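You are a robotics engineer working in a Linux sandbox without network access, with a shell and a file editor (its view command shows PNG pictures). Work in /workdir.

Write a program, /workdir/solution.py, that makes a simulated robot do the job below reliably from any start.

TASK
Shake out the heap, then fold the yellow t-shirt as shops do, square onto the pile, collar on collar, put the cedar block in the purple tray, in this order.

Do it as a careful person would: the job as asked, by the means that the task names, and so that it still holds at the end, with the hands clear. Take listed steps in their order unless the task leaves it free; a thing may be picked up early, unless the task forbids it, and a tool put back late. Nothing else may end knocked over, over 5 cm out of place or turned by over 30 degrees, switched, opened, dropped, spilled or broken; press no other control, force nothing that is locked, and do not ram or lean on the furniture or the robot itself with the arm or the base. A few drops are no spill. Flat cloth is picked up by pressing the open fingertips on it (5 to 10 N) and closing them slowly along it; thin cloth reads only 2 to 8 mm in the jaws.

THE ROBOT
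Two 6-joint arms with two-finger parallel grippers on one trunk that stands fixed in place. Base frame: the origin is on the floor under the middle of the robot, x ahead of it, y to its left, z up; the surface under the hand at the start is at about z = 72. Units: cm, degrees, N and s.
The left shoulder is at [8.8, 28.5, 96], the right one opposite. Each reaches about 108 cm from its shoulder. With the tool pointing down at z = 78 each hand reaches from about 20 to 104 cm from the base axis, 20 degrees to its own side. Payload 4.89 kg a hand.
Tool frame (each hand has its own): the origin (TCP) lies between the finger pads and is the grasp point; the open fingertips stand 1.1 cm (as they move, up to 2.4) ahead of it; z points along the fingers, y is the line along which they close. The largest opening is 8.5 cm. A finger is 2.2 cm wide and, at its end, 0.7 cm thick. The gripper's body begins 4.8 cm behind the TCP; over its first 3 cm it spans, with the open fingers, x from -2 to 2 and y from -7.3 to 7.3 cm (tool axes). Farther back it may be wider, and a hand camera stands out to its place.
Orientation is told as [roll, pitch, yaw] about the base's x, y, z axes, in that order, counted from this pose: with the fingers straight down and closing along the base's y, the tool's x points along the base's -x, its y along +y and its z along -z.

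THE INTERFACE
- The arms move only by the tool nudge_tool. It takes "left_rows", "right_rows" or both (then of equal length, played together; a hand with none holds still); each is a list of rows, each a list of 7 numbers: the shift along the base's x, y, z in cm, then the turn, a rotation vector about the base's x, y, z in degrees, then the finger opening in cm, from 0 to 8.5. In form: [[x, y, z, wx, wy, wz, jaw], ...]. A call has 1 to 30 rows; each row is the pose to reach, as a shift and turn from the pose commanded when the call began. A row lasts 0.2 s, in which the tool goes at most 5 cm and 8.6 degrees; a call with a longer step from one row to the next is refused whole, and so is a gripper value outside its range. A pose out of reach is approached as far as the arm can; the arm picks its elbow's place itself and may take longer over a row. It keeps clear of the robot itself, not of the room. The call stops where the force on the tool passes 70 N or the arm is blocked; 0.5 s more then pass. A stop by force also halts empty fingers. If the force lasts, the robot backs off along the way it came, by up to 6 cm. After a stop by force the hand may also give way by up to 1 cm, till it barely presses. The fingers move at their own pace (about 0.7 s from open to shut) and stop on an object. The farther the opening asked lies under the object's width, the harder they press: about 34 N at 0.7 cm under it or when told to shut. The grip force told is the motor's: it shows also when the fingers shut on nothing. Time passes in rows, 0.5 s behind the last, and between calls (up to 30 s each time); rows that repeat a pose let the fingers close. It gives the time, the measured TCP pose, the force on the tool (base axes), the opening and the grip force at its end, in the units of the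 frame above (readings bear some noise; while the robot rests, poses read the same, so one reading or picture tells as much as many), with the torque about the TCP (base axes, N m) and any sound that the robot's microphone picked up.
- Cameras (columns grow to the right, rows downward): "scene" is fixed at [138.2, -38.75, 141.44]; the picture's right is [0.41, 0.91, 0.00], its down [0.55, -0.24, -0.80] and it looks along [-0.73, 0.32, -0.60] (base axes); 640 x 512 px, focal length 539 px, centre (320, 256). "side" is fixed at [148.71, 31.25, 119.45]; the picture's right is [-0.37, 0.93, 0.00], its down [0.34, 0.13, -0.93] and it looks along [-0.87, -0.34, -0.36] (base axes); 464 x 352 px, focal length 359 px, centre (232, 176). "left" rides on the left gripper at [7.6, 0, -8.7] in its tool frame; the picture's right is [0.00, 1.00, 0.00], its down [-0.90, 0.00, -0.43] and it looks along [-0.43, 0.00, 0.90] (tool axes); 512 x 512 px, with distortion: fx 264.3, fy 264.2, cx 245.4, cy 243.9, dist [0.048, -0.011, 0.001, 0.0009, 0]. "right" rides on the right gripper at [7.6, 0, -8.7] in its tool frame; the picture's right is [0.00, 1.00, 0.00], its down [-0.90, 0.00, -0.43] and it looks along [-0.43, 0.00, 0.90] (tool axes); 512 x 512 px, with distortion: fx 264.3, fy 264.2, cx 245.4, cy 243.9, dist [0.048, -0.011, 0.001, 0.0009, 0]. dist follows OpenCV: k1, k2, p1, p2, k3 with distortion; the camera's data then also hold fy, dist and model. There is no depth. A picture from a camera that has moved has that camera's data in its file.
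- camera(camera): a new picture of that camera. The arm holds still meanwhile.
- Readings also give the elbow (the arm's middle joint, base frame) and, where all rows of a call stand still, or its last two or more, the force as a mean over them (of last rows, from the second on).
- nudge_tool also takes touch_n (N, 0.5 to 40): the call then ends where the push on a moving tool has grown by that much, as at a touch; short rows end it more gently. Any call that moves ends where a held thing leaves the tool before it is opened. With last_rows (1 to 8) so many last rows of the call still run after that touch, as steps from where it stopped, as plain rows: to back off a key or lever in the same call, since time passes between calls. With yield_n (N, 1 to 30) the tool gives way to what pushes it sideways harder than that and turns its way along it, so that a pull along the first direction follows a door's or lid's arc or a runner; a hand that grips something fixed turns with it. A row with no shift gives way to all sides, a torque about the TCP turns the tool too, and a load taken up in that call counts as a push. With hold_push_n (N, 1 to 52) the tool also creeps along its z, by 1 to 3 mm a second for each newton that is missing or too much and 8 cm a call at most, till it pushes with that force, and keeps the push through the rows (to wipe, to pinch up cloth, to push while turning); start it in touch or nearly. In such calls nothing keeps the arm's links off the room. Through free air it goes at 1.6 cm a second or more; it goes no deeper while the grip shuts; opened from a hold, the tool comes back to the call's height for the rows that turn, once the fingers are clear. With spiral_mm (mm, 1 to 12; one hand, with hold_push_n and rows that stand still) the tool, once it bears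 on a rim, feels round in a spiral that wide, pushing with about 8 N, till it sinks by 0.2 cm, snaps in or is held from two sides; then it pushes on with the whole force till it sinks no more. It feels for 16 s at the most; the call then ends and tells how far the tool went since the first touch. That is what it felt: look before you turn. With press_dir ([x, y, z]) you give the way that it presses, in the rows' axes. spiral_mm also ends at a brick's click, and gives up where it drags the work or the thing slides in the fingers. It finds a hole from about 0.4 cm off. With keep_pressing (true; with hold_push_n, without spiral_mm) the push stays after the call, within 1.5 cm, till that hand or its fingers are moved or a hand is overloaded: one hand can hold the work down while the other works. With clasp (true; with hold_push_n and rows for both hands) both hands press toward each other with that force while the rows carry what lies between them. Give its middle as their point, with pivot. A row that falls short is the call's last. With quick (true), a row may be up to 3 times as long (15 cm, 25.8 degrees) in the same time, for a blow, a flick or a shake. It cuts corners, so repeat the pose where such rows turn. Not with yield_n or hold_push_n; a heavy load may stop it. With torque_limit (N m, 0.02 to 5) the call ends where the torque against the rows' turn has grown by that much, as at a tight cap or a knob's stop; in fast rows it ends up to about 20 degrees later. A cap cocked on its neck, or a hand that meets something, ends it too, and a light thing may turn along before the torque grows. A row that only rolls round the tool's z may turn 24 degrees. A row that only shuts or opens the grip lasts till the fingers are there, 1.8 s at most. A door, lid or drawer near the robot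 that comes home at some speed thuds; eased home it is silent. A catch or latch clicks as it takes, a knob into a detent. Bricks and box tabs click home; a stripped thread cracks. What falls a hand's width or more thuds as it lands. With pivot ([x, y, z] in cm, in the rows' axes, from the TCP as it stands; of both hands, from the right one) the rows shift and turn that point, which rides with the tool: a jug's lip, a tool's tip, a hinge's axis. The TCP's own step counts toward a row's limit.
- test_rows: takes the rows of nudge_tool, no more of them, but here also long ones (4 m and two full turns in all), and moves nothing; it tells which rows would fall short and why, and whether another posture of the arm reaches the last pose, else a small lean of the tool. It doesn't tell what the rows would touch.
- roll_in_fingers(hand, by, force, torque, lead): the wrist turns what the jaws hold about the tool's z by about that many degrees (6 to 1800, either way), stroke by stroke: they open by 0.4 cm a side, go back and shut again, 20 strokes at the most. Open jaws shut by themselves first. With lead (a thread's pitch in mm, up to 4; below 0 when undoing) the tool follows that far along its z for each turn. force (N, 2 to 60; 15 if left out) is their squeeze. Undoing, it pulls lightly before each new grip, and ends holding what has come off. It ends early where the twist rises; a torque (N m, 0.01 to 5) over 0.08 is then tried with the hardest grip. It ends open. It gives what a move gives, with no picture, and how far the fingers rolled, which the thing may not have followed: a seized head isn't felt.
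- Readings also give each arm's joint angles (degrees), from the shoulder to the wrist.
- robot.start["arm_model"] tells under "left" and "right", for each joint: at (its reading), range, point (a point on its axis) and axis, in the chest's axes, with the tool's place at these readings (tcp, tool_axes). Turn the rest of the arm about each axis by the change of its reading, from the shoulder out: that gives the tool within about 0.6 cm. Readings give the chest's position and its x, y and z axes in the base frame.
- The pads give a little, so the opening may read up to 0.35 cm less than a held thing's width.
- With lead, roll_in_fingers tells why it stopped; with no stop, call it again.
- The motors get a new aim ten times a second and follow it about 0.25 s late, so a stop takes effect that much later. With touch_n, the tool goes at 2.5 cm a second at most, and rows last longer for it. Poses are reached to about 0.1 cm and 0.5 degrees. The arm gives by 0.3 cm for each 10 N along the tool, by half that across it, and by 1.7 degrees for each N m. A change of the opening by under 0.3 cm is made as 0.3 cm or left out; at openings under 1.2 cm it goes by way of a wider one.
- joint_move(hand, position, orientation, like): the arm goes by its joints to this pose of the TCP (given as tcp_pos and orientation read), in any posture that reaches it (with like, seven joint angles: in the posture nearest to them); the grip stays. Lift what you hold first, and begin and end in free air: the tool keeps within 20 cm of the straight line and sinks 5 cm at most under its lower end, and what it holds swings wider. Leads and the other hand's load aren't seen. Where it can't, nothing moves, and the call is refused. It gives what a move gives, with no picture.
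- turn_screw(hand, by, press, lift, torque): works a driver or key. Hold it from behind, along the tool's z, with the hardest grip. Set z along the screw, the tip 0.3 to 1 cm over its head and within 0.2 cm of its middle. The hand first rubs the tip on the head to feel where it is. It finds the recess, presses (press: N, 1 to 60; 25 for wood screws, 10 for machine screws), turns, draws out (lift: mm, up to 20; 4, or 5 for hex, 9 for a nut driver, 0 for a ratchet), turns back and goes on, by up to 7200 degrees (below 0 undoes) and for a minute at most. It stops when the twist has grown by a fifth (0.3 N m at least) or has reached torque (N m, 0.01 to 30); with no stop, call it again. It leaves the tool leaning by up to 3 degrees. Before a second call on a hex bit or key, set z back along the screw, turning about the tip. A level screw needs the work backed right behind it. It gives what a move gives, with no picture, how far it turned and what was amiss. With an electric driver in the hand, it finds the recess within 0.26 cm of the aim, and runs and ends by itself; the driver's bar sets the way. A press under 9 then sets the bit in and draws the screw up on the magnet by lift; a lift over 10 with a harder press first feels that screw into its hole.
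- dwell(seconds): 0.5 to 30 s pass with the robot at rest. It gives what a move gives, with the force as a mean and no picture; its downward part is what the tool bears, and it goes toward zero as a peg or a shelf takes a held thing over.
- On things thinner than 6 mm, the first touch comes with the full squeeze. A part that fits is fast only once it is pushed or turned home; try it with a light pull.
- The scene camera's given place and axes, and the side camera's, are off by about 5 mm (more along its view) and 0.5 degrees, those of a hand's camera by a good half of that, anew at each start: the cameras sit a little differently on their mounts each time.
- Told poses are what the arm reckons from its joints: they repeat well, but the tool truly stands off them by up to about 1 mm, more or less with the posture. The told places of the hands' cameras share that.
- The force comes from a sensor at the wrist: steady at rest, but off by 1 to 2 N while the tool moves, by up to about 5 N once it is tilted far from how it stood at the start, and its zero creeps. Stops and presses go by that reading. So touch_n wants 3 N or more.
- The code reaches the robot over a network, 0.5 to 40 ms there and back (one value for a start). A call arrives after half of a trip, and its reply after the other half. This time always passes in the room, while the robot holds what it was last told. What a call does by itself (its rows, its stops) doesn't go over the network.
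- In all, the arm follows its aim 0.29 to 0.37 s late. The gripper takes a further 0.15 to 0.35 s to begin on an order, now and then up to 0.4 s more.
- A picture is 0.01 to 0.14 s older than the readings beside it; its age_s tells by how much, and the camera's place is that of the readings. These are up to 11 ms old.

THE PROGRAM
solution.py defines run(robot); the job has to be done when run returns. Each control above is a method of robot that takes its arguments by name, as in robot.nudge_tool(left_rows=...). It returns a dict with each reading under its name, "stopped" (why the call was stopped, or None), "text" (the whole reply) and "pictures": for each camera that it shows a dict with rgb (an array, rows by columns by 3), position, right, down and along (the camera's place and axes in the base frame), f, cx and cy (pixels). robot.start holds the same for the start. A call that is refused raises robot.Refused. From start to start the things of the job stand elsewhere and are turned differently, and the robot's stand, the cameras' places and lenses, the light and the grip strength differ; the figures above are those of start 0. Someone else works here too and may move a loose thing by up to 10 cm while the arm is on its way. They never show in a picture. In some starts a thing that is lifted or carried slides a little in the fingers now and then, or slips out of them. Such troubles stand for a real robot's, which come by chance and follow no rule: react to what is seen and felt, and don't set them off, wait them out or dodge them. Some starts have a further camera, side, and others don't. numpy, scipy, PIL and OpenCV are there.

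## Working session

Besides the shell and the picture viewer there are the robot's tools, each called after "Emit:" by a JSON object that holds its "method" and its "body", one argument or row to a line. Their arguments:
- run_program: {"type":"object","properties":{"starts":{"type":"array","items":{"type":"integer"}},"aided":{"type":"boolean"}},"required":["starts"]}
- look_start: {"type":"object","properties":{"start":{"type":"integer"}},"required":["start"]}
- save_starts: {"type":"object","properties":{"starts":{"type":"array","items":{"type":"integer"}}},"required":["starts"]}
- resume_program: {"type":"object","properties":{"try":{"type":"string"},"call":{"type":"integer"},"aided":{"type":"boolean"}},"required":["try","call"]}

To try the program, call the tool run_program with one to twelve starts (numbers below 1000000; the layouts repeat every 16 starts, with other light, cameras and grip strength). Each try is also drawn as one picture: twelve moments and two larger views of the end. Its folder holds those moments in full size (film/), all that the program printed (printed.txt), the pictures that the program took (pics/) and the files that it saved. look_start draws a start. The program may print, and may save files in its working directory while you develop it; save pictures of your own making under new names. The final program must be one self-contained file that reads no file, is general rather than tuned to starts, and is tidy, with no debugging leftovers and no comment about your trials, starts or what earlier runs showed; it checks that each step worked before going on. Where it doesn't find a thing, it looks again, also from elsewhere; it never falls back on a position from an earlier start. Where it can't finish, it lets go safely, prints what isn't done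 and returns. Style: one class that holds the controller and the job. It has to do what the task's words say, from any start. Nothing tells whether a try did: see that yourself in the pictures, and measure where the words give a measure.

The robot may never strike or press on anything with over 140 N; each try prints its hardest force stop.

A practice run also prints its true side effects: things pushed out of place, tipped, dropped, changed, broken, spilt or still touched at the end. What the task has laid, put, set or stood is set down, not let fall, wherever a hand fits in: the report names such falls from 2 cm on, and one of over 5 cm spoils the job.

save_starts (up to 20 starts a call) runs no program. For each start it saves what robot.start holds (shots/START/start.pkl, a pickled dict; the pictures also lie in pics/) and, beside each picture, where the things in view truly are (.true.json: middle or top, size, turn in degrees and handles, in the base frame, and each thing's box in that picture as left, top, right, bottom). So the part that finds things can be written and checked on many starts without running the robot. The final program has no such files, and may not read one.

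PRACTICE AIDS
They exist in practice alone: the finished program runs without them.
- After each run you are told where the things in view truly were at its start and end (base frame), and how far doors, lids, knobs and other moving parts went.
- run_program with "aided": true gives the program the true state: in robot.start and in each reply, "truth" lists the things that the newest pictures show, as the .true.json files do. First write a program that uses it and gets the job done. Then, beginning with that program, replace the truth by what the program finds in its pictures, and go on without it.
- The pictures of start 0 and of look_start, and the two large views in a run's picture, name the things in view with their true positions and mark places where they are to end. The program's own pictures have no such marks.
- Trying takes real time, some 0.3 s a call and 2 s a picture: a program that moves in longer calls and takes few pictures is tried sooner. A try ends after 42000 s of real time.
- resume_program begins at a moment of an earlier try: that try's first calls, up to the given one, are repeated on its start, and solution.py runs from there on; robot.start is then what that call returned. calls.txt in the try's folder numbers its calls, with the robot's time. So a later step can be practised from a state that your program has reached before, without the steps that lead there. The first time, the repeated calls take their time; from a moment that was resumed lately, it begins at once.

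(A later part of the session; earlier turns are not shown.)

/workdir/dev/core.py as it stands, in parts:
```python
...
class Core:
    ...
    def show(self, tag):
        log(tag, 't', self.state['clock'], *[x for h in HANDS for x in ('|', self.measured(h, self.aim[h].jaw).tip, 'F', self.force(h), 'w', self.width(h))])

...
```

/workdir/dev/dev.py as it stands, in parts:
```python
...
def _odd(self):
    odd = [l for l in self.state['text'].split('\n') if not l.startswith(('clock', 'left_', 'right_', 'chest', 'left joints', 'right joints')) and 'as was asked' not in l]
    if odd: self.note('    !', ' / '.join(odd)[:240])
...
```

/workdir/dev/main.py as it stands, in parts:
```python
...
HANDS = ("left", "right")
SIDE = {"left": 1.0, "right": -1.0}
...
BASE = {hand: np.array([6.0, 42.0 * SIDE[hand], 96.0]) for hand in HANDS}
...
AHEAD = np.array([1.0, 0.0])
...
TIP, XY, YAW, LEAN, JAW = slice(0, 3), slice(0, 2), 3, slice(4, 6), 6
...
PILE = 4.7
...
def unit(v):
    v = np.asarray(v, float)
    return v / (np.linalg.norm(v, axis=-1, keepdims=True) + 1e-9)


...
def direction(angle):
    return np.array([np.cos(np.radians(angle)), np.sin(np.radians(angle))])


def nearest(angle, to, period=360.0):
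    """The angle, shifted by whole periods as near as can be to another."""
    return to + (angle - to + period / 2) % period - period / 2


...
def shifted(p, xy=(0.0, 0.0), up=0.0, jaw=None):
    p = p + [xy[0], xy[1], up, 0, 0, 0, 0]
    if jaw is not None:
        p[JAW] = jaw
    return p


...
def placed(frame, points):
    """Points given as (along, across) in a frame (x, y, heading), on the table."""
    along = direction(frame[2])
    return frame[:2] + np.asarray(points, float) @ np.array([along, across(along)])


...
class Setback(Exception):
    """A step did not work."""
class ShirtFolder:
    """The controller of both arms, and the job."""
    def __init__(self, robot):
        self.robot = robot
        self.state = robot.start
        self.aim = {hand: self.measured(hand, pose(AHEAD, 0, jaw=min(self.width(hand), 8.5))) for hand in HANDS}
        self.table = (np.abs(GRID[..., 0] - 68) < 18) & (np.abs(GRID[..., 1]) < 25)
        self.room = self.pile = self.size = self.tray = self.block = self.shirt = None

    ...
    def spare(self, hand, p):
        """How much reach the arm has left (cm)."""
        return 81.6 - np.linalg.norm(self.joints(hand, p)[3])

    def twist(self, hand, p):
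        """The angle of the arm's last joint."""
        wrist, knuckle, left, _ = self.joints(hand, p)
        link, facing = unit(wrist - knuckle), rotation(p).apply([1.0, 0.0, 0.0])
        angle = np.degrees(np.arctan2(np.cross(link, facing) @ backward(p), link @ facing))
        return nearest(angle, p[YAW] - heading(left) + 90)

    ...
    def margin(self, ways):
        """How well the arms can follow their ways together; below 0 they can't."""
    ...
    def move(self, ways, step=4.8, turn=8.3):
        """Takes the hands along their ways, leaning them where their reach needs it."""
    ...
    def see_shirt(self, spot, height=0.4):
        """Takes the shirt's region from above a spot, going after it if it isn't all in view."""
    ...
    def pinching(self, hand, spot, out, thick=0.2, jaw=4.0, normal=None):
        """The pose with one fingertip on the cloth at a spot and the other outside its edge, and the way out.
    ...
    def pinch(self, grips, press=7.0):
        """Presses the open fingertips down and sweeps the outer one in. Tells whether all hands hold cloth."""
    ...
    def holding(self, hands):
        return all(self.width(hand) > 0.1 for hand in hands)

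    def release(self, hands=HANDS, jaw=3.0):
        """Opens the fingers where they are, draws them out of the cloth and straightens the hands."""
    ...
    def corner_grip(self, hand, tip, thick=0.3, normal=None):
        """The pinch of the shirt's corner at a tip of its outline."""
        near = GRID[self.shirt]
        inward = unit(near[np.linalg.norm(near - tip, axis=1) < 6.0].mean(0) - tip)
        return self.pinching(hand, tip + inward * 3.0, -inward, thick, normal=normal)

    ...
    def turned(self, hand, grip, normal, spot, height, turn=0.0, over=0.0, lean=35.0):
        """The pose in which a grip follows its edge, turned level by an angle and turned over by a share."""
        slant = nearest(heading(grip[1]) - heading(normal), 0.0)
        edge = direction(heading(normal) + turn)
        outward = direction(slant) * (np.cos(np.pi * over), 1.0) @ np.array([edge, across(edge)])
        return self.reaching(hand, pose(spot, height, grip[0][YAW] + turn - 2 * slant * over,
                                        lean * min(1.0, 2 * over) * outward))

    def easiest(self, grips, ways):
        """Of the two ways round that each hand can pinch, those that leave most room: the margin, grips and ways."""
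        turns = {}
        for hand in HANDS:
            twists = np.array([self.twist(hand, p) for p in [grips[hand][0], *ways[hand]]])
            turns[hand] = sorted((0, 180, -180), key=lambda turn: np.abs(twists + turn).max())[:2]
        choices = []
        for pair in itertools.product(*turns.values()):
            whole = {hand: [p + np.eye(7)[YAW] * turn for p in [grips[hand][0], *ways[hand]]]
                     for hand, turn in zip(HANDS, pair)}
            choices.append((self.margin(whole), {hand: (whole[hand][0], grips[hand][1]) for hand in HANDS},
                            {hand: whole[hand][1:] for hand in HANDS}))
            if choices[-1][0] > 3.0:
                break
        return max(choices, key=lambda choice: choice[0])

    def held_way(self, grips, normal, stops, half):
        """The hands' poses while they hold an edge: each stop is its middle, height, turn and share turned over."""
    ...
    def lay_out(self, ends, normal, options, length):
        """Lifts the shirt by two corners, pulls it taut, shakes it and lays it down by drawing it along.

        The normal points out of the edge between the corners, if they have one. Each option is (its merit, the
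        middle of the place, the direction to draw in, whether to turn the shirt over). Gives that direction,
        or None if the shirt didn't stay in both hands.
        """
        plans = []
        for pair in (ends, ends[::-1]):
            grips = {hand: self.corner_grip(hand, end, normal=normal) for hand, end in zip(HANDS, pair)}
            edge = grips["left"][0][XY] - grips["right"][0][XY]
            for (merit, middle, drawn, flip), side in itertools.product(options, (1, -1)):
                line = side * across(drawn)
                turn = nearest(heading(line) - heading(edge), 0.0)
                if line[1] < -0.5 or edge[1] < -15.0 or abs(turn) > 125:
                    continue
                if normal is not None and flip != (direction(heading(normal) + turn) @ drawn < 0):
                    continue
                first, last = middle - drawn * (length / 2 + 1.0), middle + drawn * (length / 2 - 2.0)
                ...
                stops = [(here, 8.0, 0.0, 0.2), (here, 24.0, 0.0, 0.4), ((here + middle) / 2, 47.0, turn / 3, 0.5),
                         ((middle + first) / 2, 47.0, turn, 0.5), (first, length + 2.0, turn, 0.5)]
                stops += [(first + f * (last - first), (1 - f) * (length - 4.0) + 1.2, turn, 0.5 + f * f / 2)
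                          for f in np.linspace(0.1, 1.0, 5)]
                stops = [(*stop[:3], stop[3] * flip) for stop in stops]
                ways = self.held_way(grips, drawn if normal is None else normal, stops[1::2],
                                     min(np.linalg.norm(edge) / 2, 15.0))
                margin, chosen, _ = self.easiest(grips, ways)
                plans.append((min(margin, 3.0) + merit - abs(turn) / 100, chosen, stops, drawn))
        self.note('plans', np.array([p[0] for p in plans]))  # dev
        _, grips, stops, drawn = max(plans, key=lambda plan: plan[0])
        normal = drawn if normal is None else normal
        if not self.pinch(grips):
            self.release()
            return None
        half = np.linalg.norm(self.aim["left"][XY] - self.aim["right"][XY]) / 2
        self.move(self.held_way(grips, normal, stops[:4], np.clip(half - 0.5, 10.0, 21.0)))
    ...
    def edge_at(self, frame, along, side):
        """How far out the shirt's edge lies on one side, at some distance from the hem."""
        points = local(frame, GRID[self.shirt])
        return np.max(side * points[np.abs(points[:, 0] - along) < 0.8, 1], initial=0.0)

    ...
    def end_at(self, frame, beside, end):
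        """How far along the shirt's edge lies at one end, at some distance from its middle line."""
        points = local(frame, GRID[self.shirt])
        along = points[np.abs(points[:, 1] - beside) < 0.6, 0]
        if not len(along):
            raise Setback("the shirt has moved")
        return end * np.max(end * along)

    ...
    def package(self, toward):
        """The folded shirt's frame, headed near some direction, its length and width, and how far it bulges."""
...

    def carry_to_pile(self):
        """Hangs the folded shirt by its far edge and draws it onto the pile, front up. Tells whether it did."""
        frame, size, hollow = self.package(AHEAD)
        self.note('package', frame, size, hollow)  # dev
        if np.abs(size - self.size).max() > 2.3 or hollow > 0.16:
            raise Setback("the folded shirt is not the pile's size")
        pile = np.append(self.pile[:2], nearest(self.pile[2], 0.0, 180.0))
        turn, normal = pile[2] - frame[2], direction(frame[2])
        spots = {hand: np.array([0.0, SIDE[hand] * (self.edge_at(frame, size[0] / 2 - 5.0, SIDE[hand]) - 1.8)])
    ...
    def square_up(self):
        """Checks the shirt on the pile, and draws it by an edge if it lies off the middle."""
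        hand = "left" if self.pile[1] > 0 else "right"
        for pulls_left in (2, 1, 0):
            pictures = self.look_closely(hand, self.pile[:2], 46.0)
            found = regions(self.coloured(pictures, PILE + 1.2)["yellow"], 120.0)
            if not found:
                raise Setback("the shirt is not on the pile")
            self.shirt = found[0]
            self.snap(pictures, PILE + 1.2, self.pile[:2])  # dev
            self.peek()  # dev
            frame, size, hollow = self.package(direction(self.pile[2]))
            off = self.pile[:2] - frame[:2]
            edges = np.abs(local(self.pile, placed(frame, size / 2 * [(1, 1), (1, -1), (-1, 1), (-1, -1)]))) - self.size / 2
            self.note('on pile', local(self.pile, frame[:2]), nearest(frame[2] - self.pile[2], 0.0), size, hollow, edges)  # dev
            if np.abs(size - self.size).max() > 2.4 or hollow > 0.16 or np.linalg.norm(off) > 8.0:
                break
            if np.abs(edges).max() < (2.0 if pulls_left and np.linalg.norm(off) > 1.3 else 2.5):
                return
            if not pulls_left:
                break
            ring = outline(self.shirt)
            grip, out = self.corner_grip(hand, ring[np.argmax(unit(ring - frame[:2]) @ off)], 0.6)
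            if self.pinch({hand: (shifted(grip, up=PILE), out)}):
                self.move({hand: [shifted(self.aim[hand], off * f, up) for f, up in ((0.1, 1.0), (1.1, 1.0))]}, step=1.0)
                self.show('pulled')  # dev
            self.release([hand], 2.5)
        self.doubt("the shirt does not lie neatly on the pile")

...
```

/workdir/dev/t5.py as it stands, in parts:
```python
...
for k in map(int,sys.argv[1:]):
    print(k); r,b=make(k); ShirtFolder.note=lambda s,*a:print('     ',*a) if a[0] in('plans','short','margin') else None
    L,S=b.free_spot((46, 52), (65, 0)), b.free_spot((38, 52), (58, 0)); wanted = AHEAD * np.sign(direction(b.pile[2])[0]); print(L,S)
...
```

View /workdir/dev/o.png

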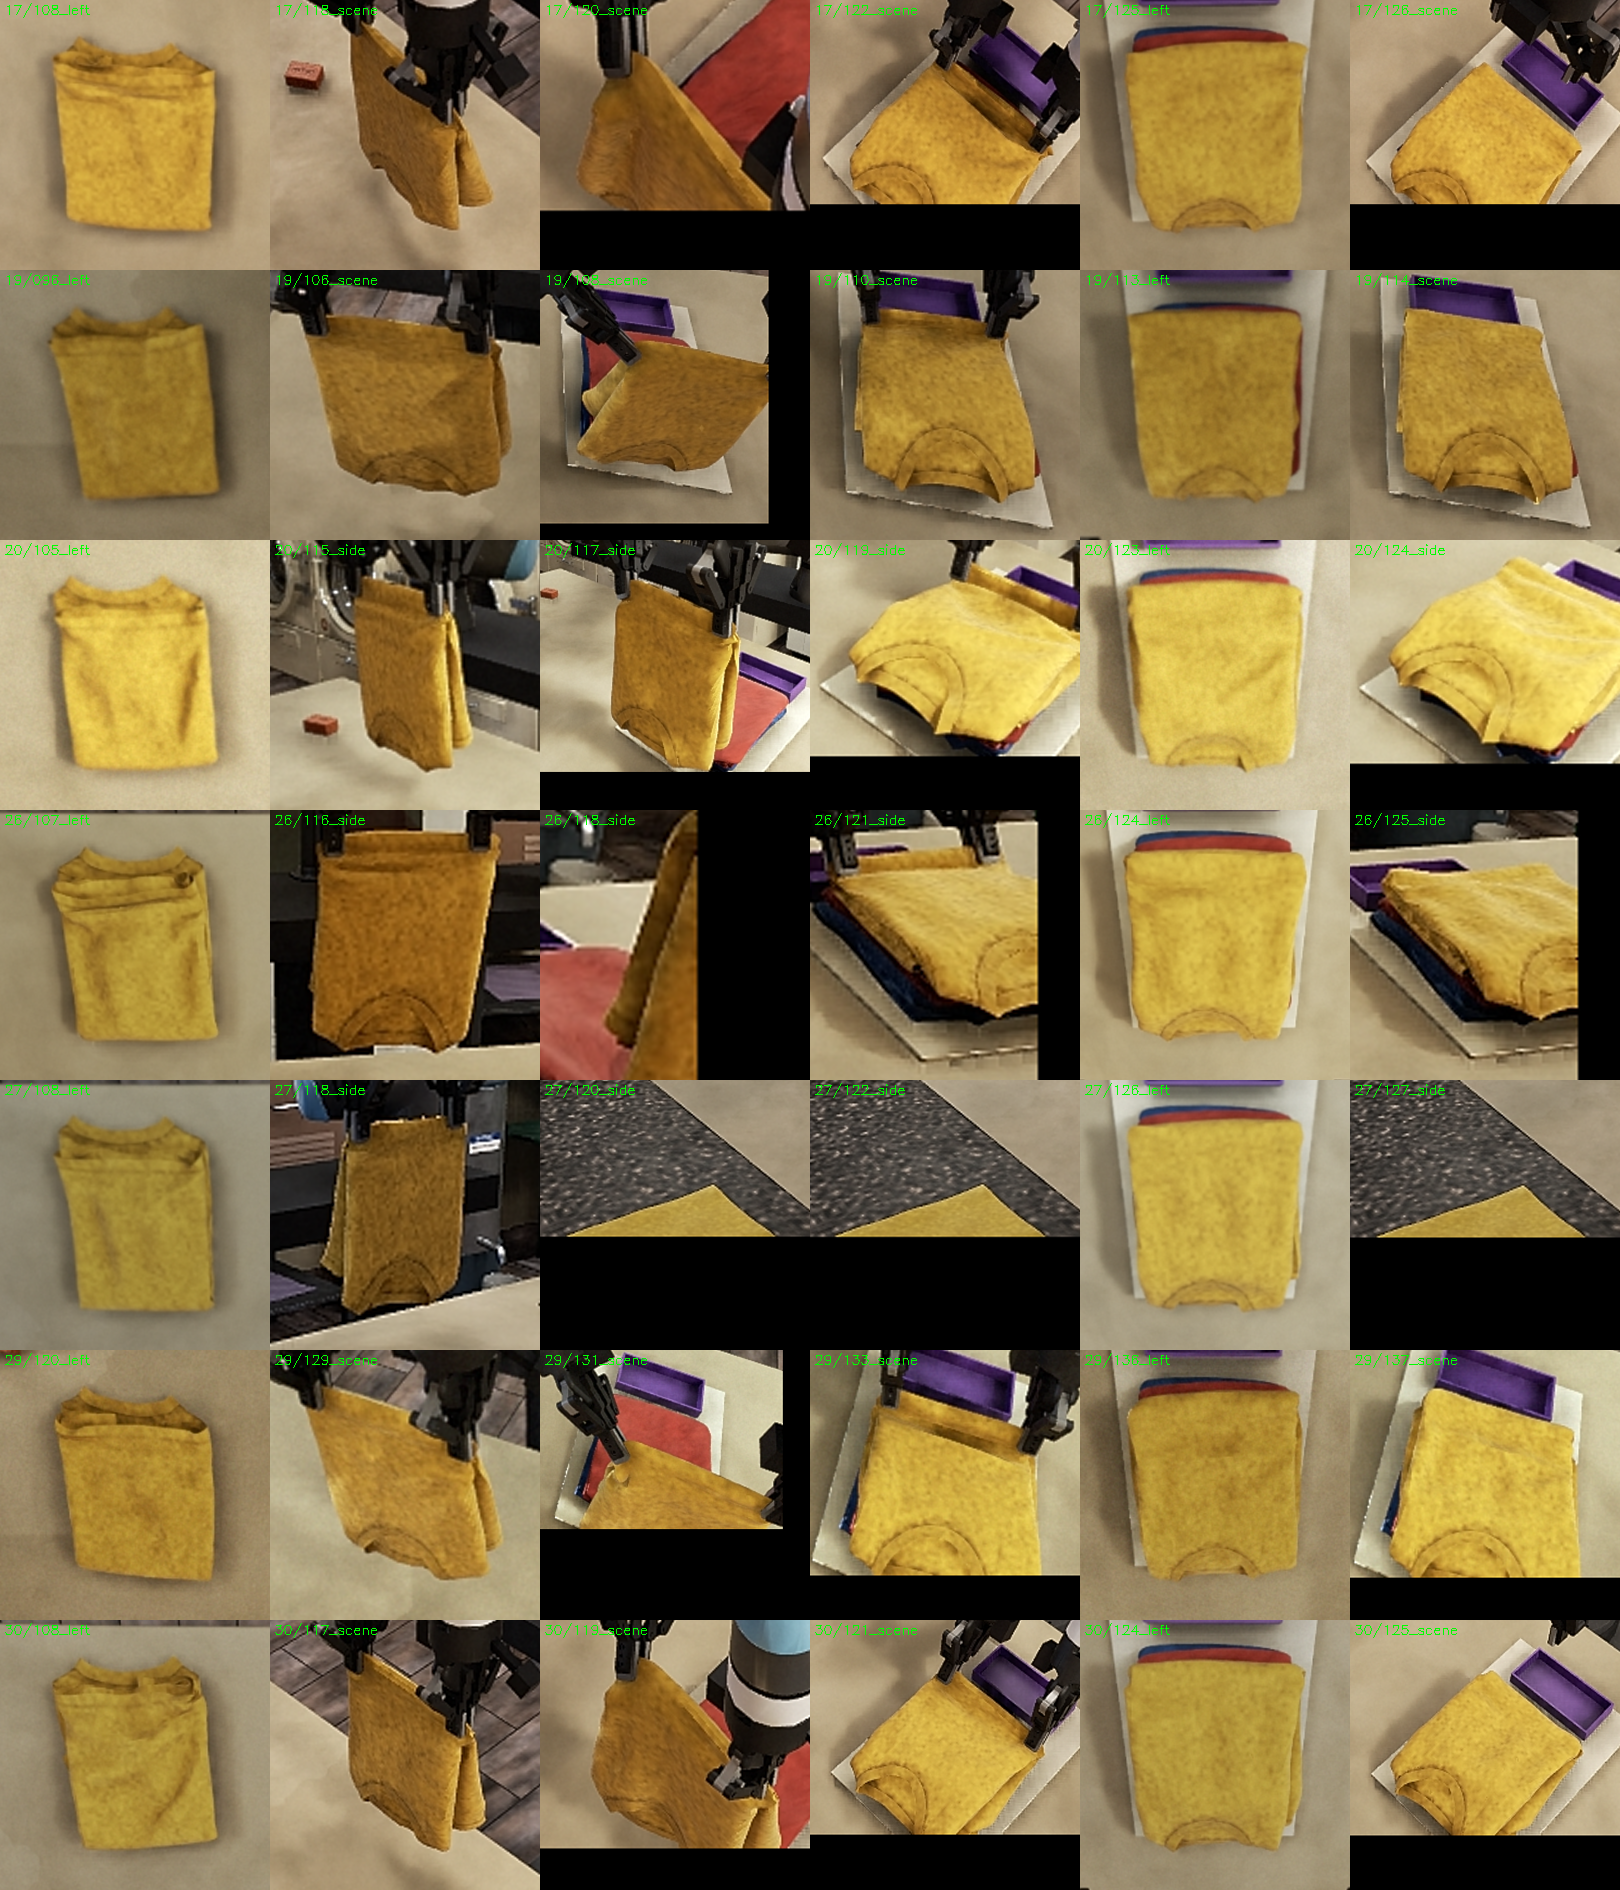

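```bash
cd /workdir/dev; cp main.py main_013.py; cat > ed.py <<'E'
import re
class Ed:
    def __init__(s,f='main.py'): s.f=f; s.s=open(f).read()
    def rep(s,a,b,n=1):
        assert s.s.count(a)>=1,a
        assert n!=1 or s.s.count(a)==1,(a,s.s.count(a))
        s.s=s.s.replace(a,b)
    def func(s,name,new):
        m=re.search(r'^    (@staticmethod\n    )?def %s\(.*?(?=^    (@staticmethod|def |# ----)|^\ndef |\Z)'%name,s.s,re.S|re.M)
        assert m,name
        s.s=s.s[:m.start()]+(new.strip('\n')+'\n\n' if new else '')+s.s[m.end():]
    def save(s): open(s.f,'w').write(s.s)
E
python - <<'E'
from ed import Ed
e=Ed()
e.func('easiest','''
    def easiest(self, grips, ways):
        """Of the two ways round that each hand can pinch, those that leave most room: the margin, grips and ways."""
        ways = {hand: [p, shifted(p, -out * p[JAW] / 2, jaw=0.0), *ways[hand]] for hand, (p, out) in grips.items()}
        turns = {}
        for hand in HANDS:
            twists = np.array([self.twist(hand, p) for p in ways[hand]])
            turns[hand] = sorted((0, 180, -180), key=lambda turn: np.abs(twists + turn).max())[:2]
        choices = []
        for pair in itertools.product(*turns.values()):
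            whole = {hand: [p + np.eye(7)[YAW] * turn for p in ways[hand]] for hand, turn in zip(HANDS, pair)}
            choices.append((self.margin(whole), {hand: (whole[hand][0], grips[hand][1]) for hand in HANDS},
                            {hand: whole[hand][2:] for hand in HANDS}))
            if choices[-1][0] > 3.0:
                break
        return max(choices, key=lambda choice: choice[0])
''')
e.rep('''        for pair in (ends, ends[::-1]):
            grips = {hand: self.corner_grip(hand, end, normal=normal) for hand, end in zip(HANDS, pair)}
''','''        for pair, bias in itertools.product((ends, ends[::-1]), [None] if normal is None else [normal, -normal]):
            grips = {hand: self.corner_grip(hand, end, normal=bias) for hand, end in zip(HANDS, pair)}
''')
e.rep("plans.append((min(margin, 3.0) + merit - abs(turn) / 100, chosen, stops, drawn))","plans.append((3.0 * min(margin, 2.2) + merit - abs(turn) / 100, chosen, stops, drawn))")
e.func('carry_to_pile','''
    def way_to_pile(self, frame, spots, grips, length, lean):
        """The hands' poses that hang the folded shirt up, set its collar on the pile's and draw the fold down."""
        far, normal = "right" if self.pile[1] > 0 else "left", direction(frame[2])
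        hang, turn = length / 2 + spots[far][0], nearest(self.pile[2] - frame[2], 0.0)
        short = np.zeros(2)
        touch = placed(self.pile, (length / 2 + 0.3, spots[far][1]))
        while self.spare(far, self.turned(far, grips[far], normal, touch + short, PILE + hang + 2.0)) < 0.3:
            short += 0.2 * (-AHEAD if short[0] > -0.6 else unit(BASE[far][:2] - touch))
        self.note('short', short, 'spots', spots['left'], spots['right'])  # dev
        ways = {}
        for hand, spot in spots.items():
            spot = spot + (0.0, 0.3 * np.sign(spot[1]))
            first = placed(self.pile, (length / 2 + 0.3, spot[1])) + short
            last = placed(self.pile, (-spot[0] - 1.2, spot[1])) + short / 2
            stops = [(placed(frame, spot - (back, 0.0)), height, 0.0, over)
                     for back, height, over in ((2.5, 7.0, 0.2), (10.0, 18.0, 0.4), (13.0, PILE + hang + 3.0, 0.5))]
            stops += [((stops[-1][0] + first) / 2, PILE + hang + 3.0, turn / 2, 0.5)]
            stops += [(first, PILE + hang + 2.0, turn, 0.5)]
            stops += [(first + f * (last - first), PILE + 1.6 + (1 - f) * (hang - 3.0), turn, 0.5 + f / 2)
                      for f in np.linspace(0.0, 1.0, 13)]
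            ways[hand] = [self.turned(hand, grips[hand], normal, *stop, lean) for stop in stops]
        for k, p in enumerate(ways[far]):
            if k > 6 and (self.spare(far, p) < 0.3 or p[LEAN] @ normal > self.BACK):
                ways[far][k] = shifted(ways[far][k - 1], up=0.2, jaw=2.5)
        return ways

    def carry_to_pile(self):
        """Takes the folded shirt by its fold and lays it on the pile, front up. Tells whether it did."""
        frame, size, hollow = self.package(direction(self.pile[2]))
        self.note('package', frame, size, hollow)  # dev
        if np.abs(size - self.size).max() > 2.3 or hollow > 0.16:
            raise Setback("the folded shirt is not the pile's size")
        sides = {hand: SIDE[hand] * np.sign(direction(frame[2])[0]) for hand in HANDS}
        beside = {hand: side * (self.edge_at(frame, size[0] / 2 - 4.0, side) - 1.8) for hand, side in sides.items()}
        spots = {hand: np.array([min(self.end_at(frame, at, 1) for at in beside.values()) - 2.9, beside[hand]])
                 for hand in HANDS}
        grips = {hand: self.pinching(hand, placed(frame, spot), direction(frame[2]), 0.8, 5.0)
                 for hand, spot in spots.items()}
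        plans = [self.easiest(grips, self.way_to_pile(frame, spots, grips, size[0], lean)) for lean in (35, 20, 5)]
        self.note('margin', np.array([plan[0] for plan in plans]))  # dev
        _, grips, ways = max(plans, key=lambda plan: min(plan[0], 2.0))
        self.note('open', [int(p[JAW]) for p in ways['left'][5:]])  # dev
        if self.pinch(grips, 9.0):
            self.move({hand: way[:3] for hand, way in ways.items()}, step=3.0)
            self.show('hung')  # dev
            self.peek()  # dev
            if self.holding(HANDS):
                self.move({hand: way[3:5] for hand, way in ways.items()}, step=3.0)
                self.show('over')  # dev
                self.peek()  # dev
                self.move({hand: way[5:] for hand, way in ways.items()}, step=2.2)
                self.show('laid')  # dev
                self.peek()  # dev
                self.release(jaw=2.5)
                return True
            self.move({hand: way[1::-1] + [shifted(grips[hand][0], up=1.0, jaw=0.0)] for hand, way in ways.items()})
        self.release(jaw=2.5)
        self.see_shirt(frame[:2], 1.5)
        return False
''')
e.rep("for pulls_left in (2, 1, 0):","for pulls_left in (0,):")
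e.rep('''        self.room = self.pile =''','''        self.BACK = 90.0  # dev
        self.room = self.pile =''')
e.save()
E
sed -i "s/and 'as was asked' not in l\]/and 'as was asked' not in l and not l.startswith('stops so far')]/" dev.py
cat > r4.py <<'E'
def run(robot):
    import traceback, os
    b = ShirtFolder(robot); n = int(os.getcwd().split('start')[-1])
    b.BACK = (90, 12, 25)[(n // 16 - 2) % 3]; b.note('BACK', b.BACK)
    try: b.run()
    except Exception: b.note(traceback.format_exc())
    b.note('END')
E
sed -i "s/('plans','short','margin')/('plans','margin','open')/" t5.py; python t5.py 0 2 9 3 14 2>&1 | grep -vE "look|fetch|survey"
```

```text
0
[65.  -0.5] [58.  0.]
      plans [6.5 6.5]
   sleeves [1. 0.] t 41.5 gap  14.3 spare   7.7 twist   25 
      plans [  5.7 -17.8   5.7 -17.8   5.7 -17.8   5.7 -17.8]
   side [ 0. -1.] t 67.2 gap   3.8 spare   0.6 twist  119 
      plans [-17.8   6.6   9.7 -17.8   6.6   9.7   4.6   6.6  -2.6   6.6]
   final False [-1. -0.] t 92.3 gap   1.9 spare   0.6 twist  126 
      plans [-15.8   4.6 -15.8   4.6   6.6   4.6   9.7  -0.6   4.6   9.7]
   final True [-1. -0.] t119.2 gap   4.6 spare   0.5 twist  124 
      plans [2.3 2.6]
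   fold         t134.8 gap   5.5 spare   0.8 twist   46 
      plans [2.6 2.1]
   fold         t148.6 gap   4.6 spare   0.9 twist   46 
      plans [  2.3 -10.6]
   fold         t164.2 gap   4.4 spare   0.6 twist   79 
      margin [4. 4. 4.]
      open [0, 0, 0, 0, 0, 0, 0, 0, 0, 0, 0, 0, 0]
   carry        t189.5 gap   4.0 spare   0.6 twist  115 
2.3319396169999997
2
[65.  0.] [58.  0.]
      plans [6.5 6.5]
   sleeves [1. 0.] t 43.1 gap  14.3 spare   7.5 twist   25 
      plans [  5.7 -17.8   5.7 -17.8   5.7 -17.8   5.7 -17.8]
   side [ 0. -1.] t 68.8 gap   3.8 spare   0.6 twist  119 
      plans [-17.8   6.6   9.7 -17.8   6.6   9.7   4.6   6.6  -2.6   6.6]
   final False [-1. -0.] t 93.9 gap   1.9 spare   0.7 twist  126 
      plans [-15.8   4.6 -15.8   4.6   6.6   4.6   9.7  -0.6   4.6   9.7]
   final True [-1. -0.] t121.0 gap   4.6 spare   0.5 twist  123 
      plans [2.2 2.6]
   fold         t136.6 gap   5.4 spare   1.1 twist   46 
      plans [2.6 2.2]
   fold         t150.4 gap   4.5 spare   0.9 twist   46 
      plans [  2.3 -10.7]
   fold         t166.0 gap   4.4 spare   0.7 twist   79 
      margin [4.2 4.2 4.2]
      open [0, 0, 0, 0, 0, 0, 0, 0, 0, 0, 0, 0, 2]
   carry        t191.1 gap   4.2 spare   0.6 twist  111 
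2.3561216309999997
9
[65.  0.] [58.  0.]
      plans [6.5 6.5]
   sleeves [1. 0.] t 43.5 gap  14.3 spare   7.5 twist   25 
      plans [  5.7 -17.8   5.7 -17.8   5.7 -17.8   5.7 -17.8]
   side [ 0. -1.] t 69.2 gap   3.8 spare   0.6 twist  119 
      plans [-17.8   6.6   9.7 -17.8   6.6   9.7   4.6   6.6  -2.6   6.6]
   final False [-1. -0.] t 94.3 gap   1.9 spare   0.7 twist  126 
      plans [-15.8   4.6 -15.8   4.6   6.6   4.6   9.7  -0.6   4.6   9.7]
   final True [-1. -0.] t121.4 gap   4.6 spare   0.5 twist  123 
      plans [2.2 2.6]
   fold         t137.0 gap   5.4 spare   1.3 twist   46 
      plans [2.6 2.2]
   fold         t150.8 gap   4.5 spare   1.1 twist   46 
      plans [  2.3 -10.7]
   fold         t166.4 gap   4.4 spare   0.6 twist   79 
      margin [4.2 4.2 4.2]
      open [0, 0, 0, 0, 0, 0, 0, 0, 0, 0, 2, 2, 2]
   carry        t191.1 gap   4.2 spare   0.6 twist  108 
2.124073804000001
3
[65.  0.] [59.2  0. ]
      plans [6.5 6.5]
   sleeves [1. 0.] t 43.3 gap  14.3 spare   7.5 twist   25 
      plans [  5.7 -17.5   5.7 -17.5   5.7 -17.5   5.7 -17.5]
   side [ 0. -1.] t 69.0 gap   3.7 spare   0.6 twist  119 
      plans [-19.1   6.6 -19.1   6.6   4.6   6.6   9.7   4.6   6.6   9.7]
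   final False [1. 0.] t 95.9 gap   1.9 spare   0.5 twist  124 
      plans [-17.1   4.6 -14.  -17.1   4.6 -14.    6.6   4.6   6.6   4.6]
   final True [-0.  1.] t119.8 gap   2.6 spare   0.5 twist   58 
      plans [1.2 2.6]
   fold         t134.0 gap   2.0 spare   0.7 twist   44 
      plans [2.6 1.2]
   fold         t147.8 gap   2.1 spare   0.6 twist   43 
      plans [-13.    2.3]
   fold         t163.6 gap   4.3 spare   0.9 twist   76 
      margin [-4.6  0.3  4.3]
      open [0, 0, 0, 0, 0, 0, 0, 0, 0, 0, 0, 0, 0]
   carry        t187.9 gap   4.3 spare   0.6 twist  141 
2.244452357
14
[71.  -0.5] [67.  -0.5]
      plans [6.5 6.5]
   sleeves [1. 0.] t 42.7 gap  14.3 spare   3.4 twist   24 
      plans [ 5.7 -8.5  5.7 -8.   5.7 -8.5  5.7 -8. ]
   side [ 0. -1.] t 68.4 gap   2.8 spare   0.6 twist  120 
      plans [-24.9   6.6 -24.9   6.6   0.6   2.6   5.7   0.6   2.6   5.7]
   final False [ 0. -1.] t 92.7 gap   1.3 spare   0.6 twist   38 
      plans [-22.9   4.6 -19.7 -22.9   4.6 -19.7   2.6   0.6   2.6   0.6]
   final True [ 0. -1.] t117.0 gap   1.3 spare   0.6 twist   38 
      plans [-2.3  2.6]
   fold         t131.2 gap   1.9 spare   0.6 twist   41 
      plans [ 2.6 -1.1]
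   fold         t145.0 gap   2.0 spare   0.6 twist   40 
      plans [-14.7   0.3]
   fold         t161.7 gap   4.4 spare   0.5 twist   81 
      margin [4.3 4.3 4.3]
      open [0, 0, 0, 0, 0, 0, 0, 0, 0, 0, 0, 0, 0]
   carry        t187.6 gap   4.3 spare   0.6 twist  103 
2.2574903950000014
```

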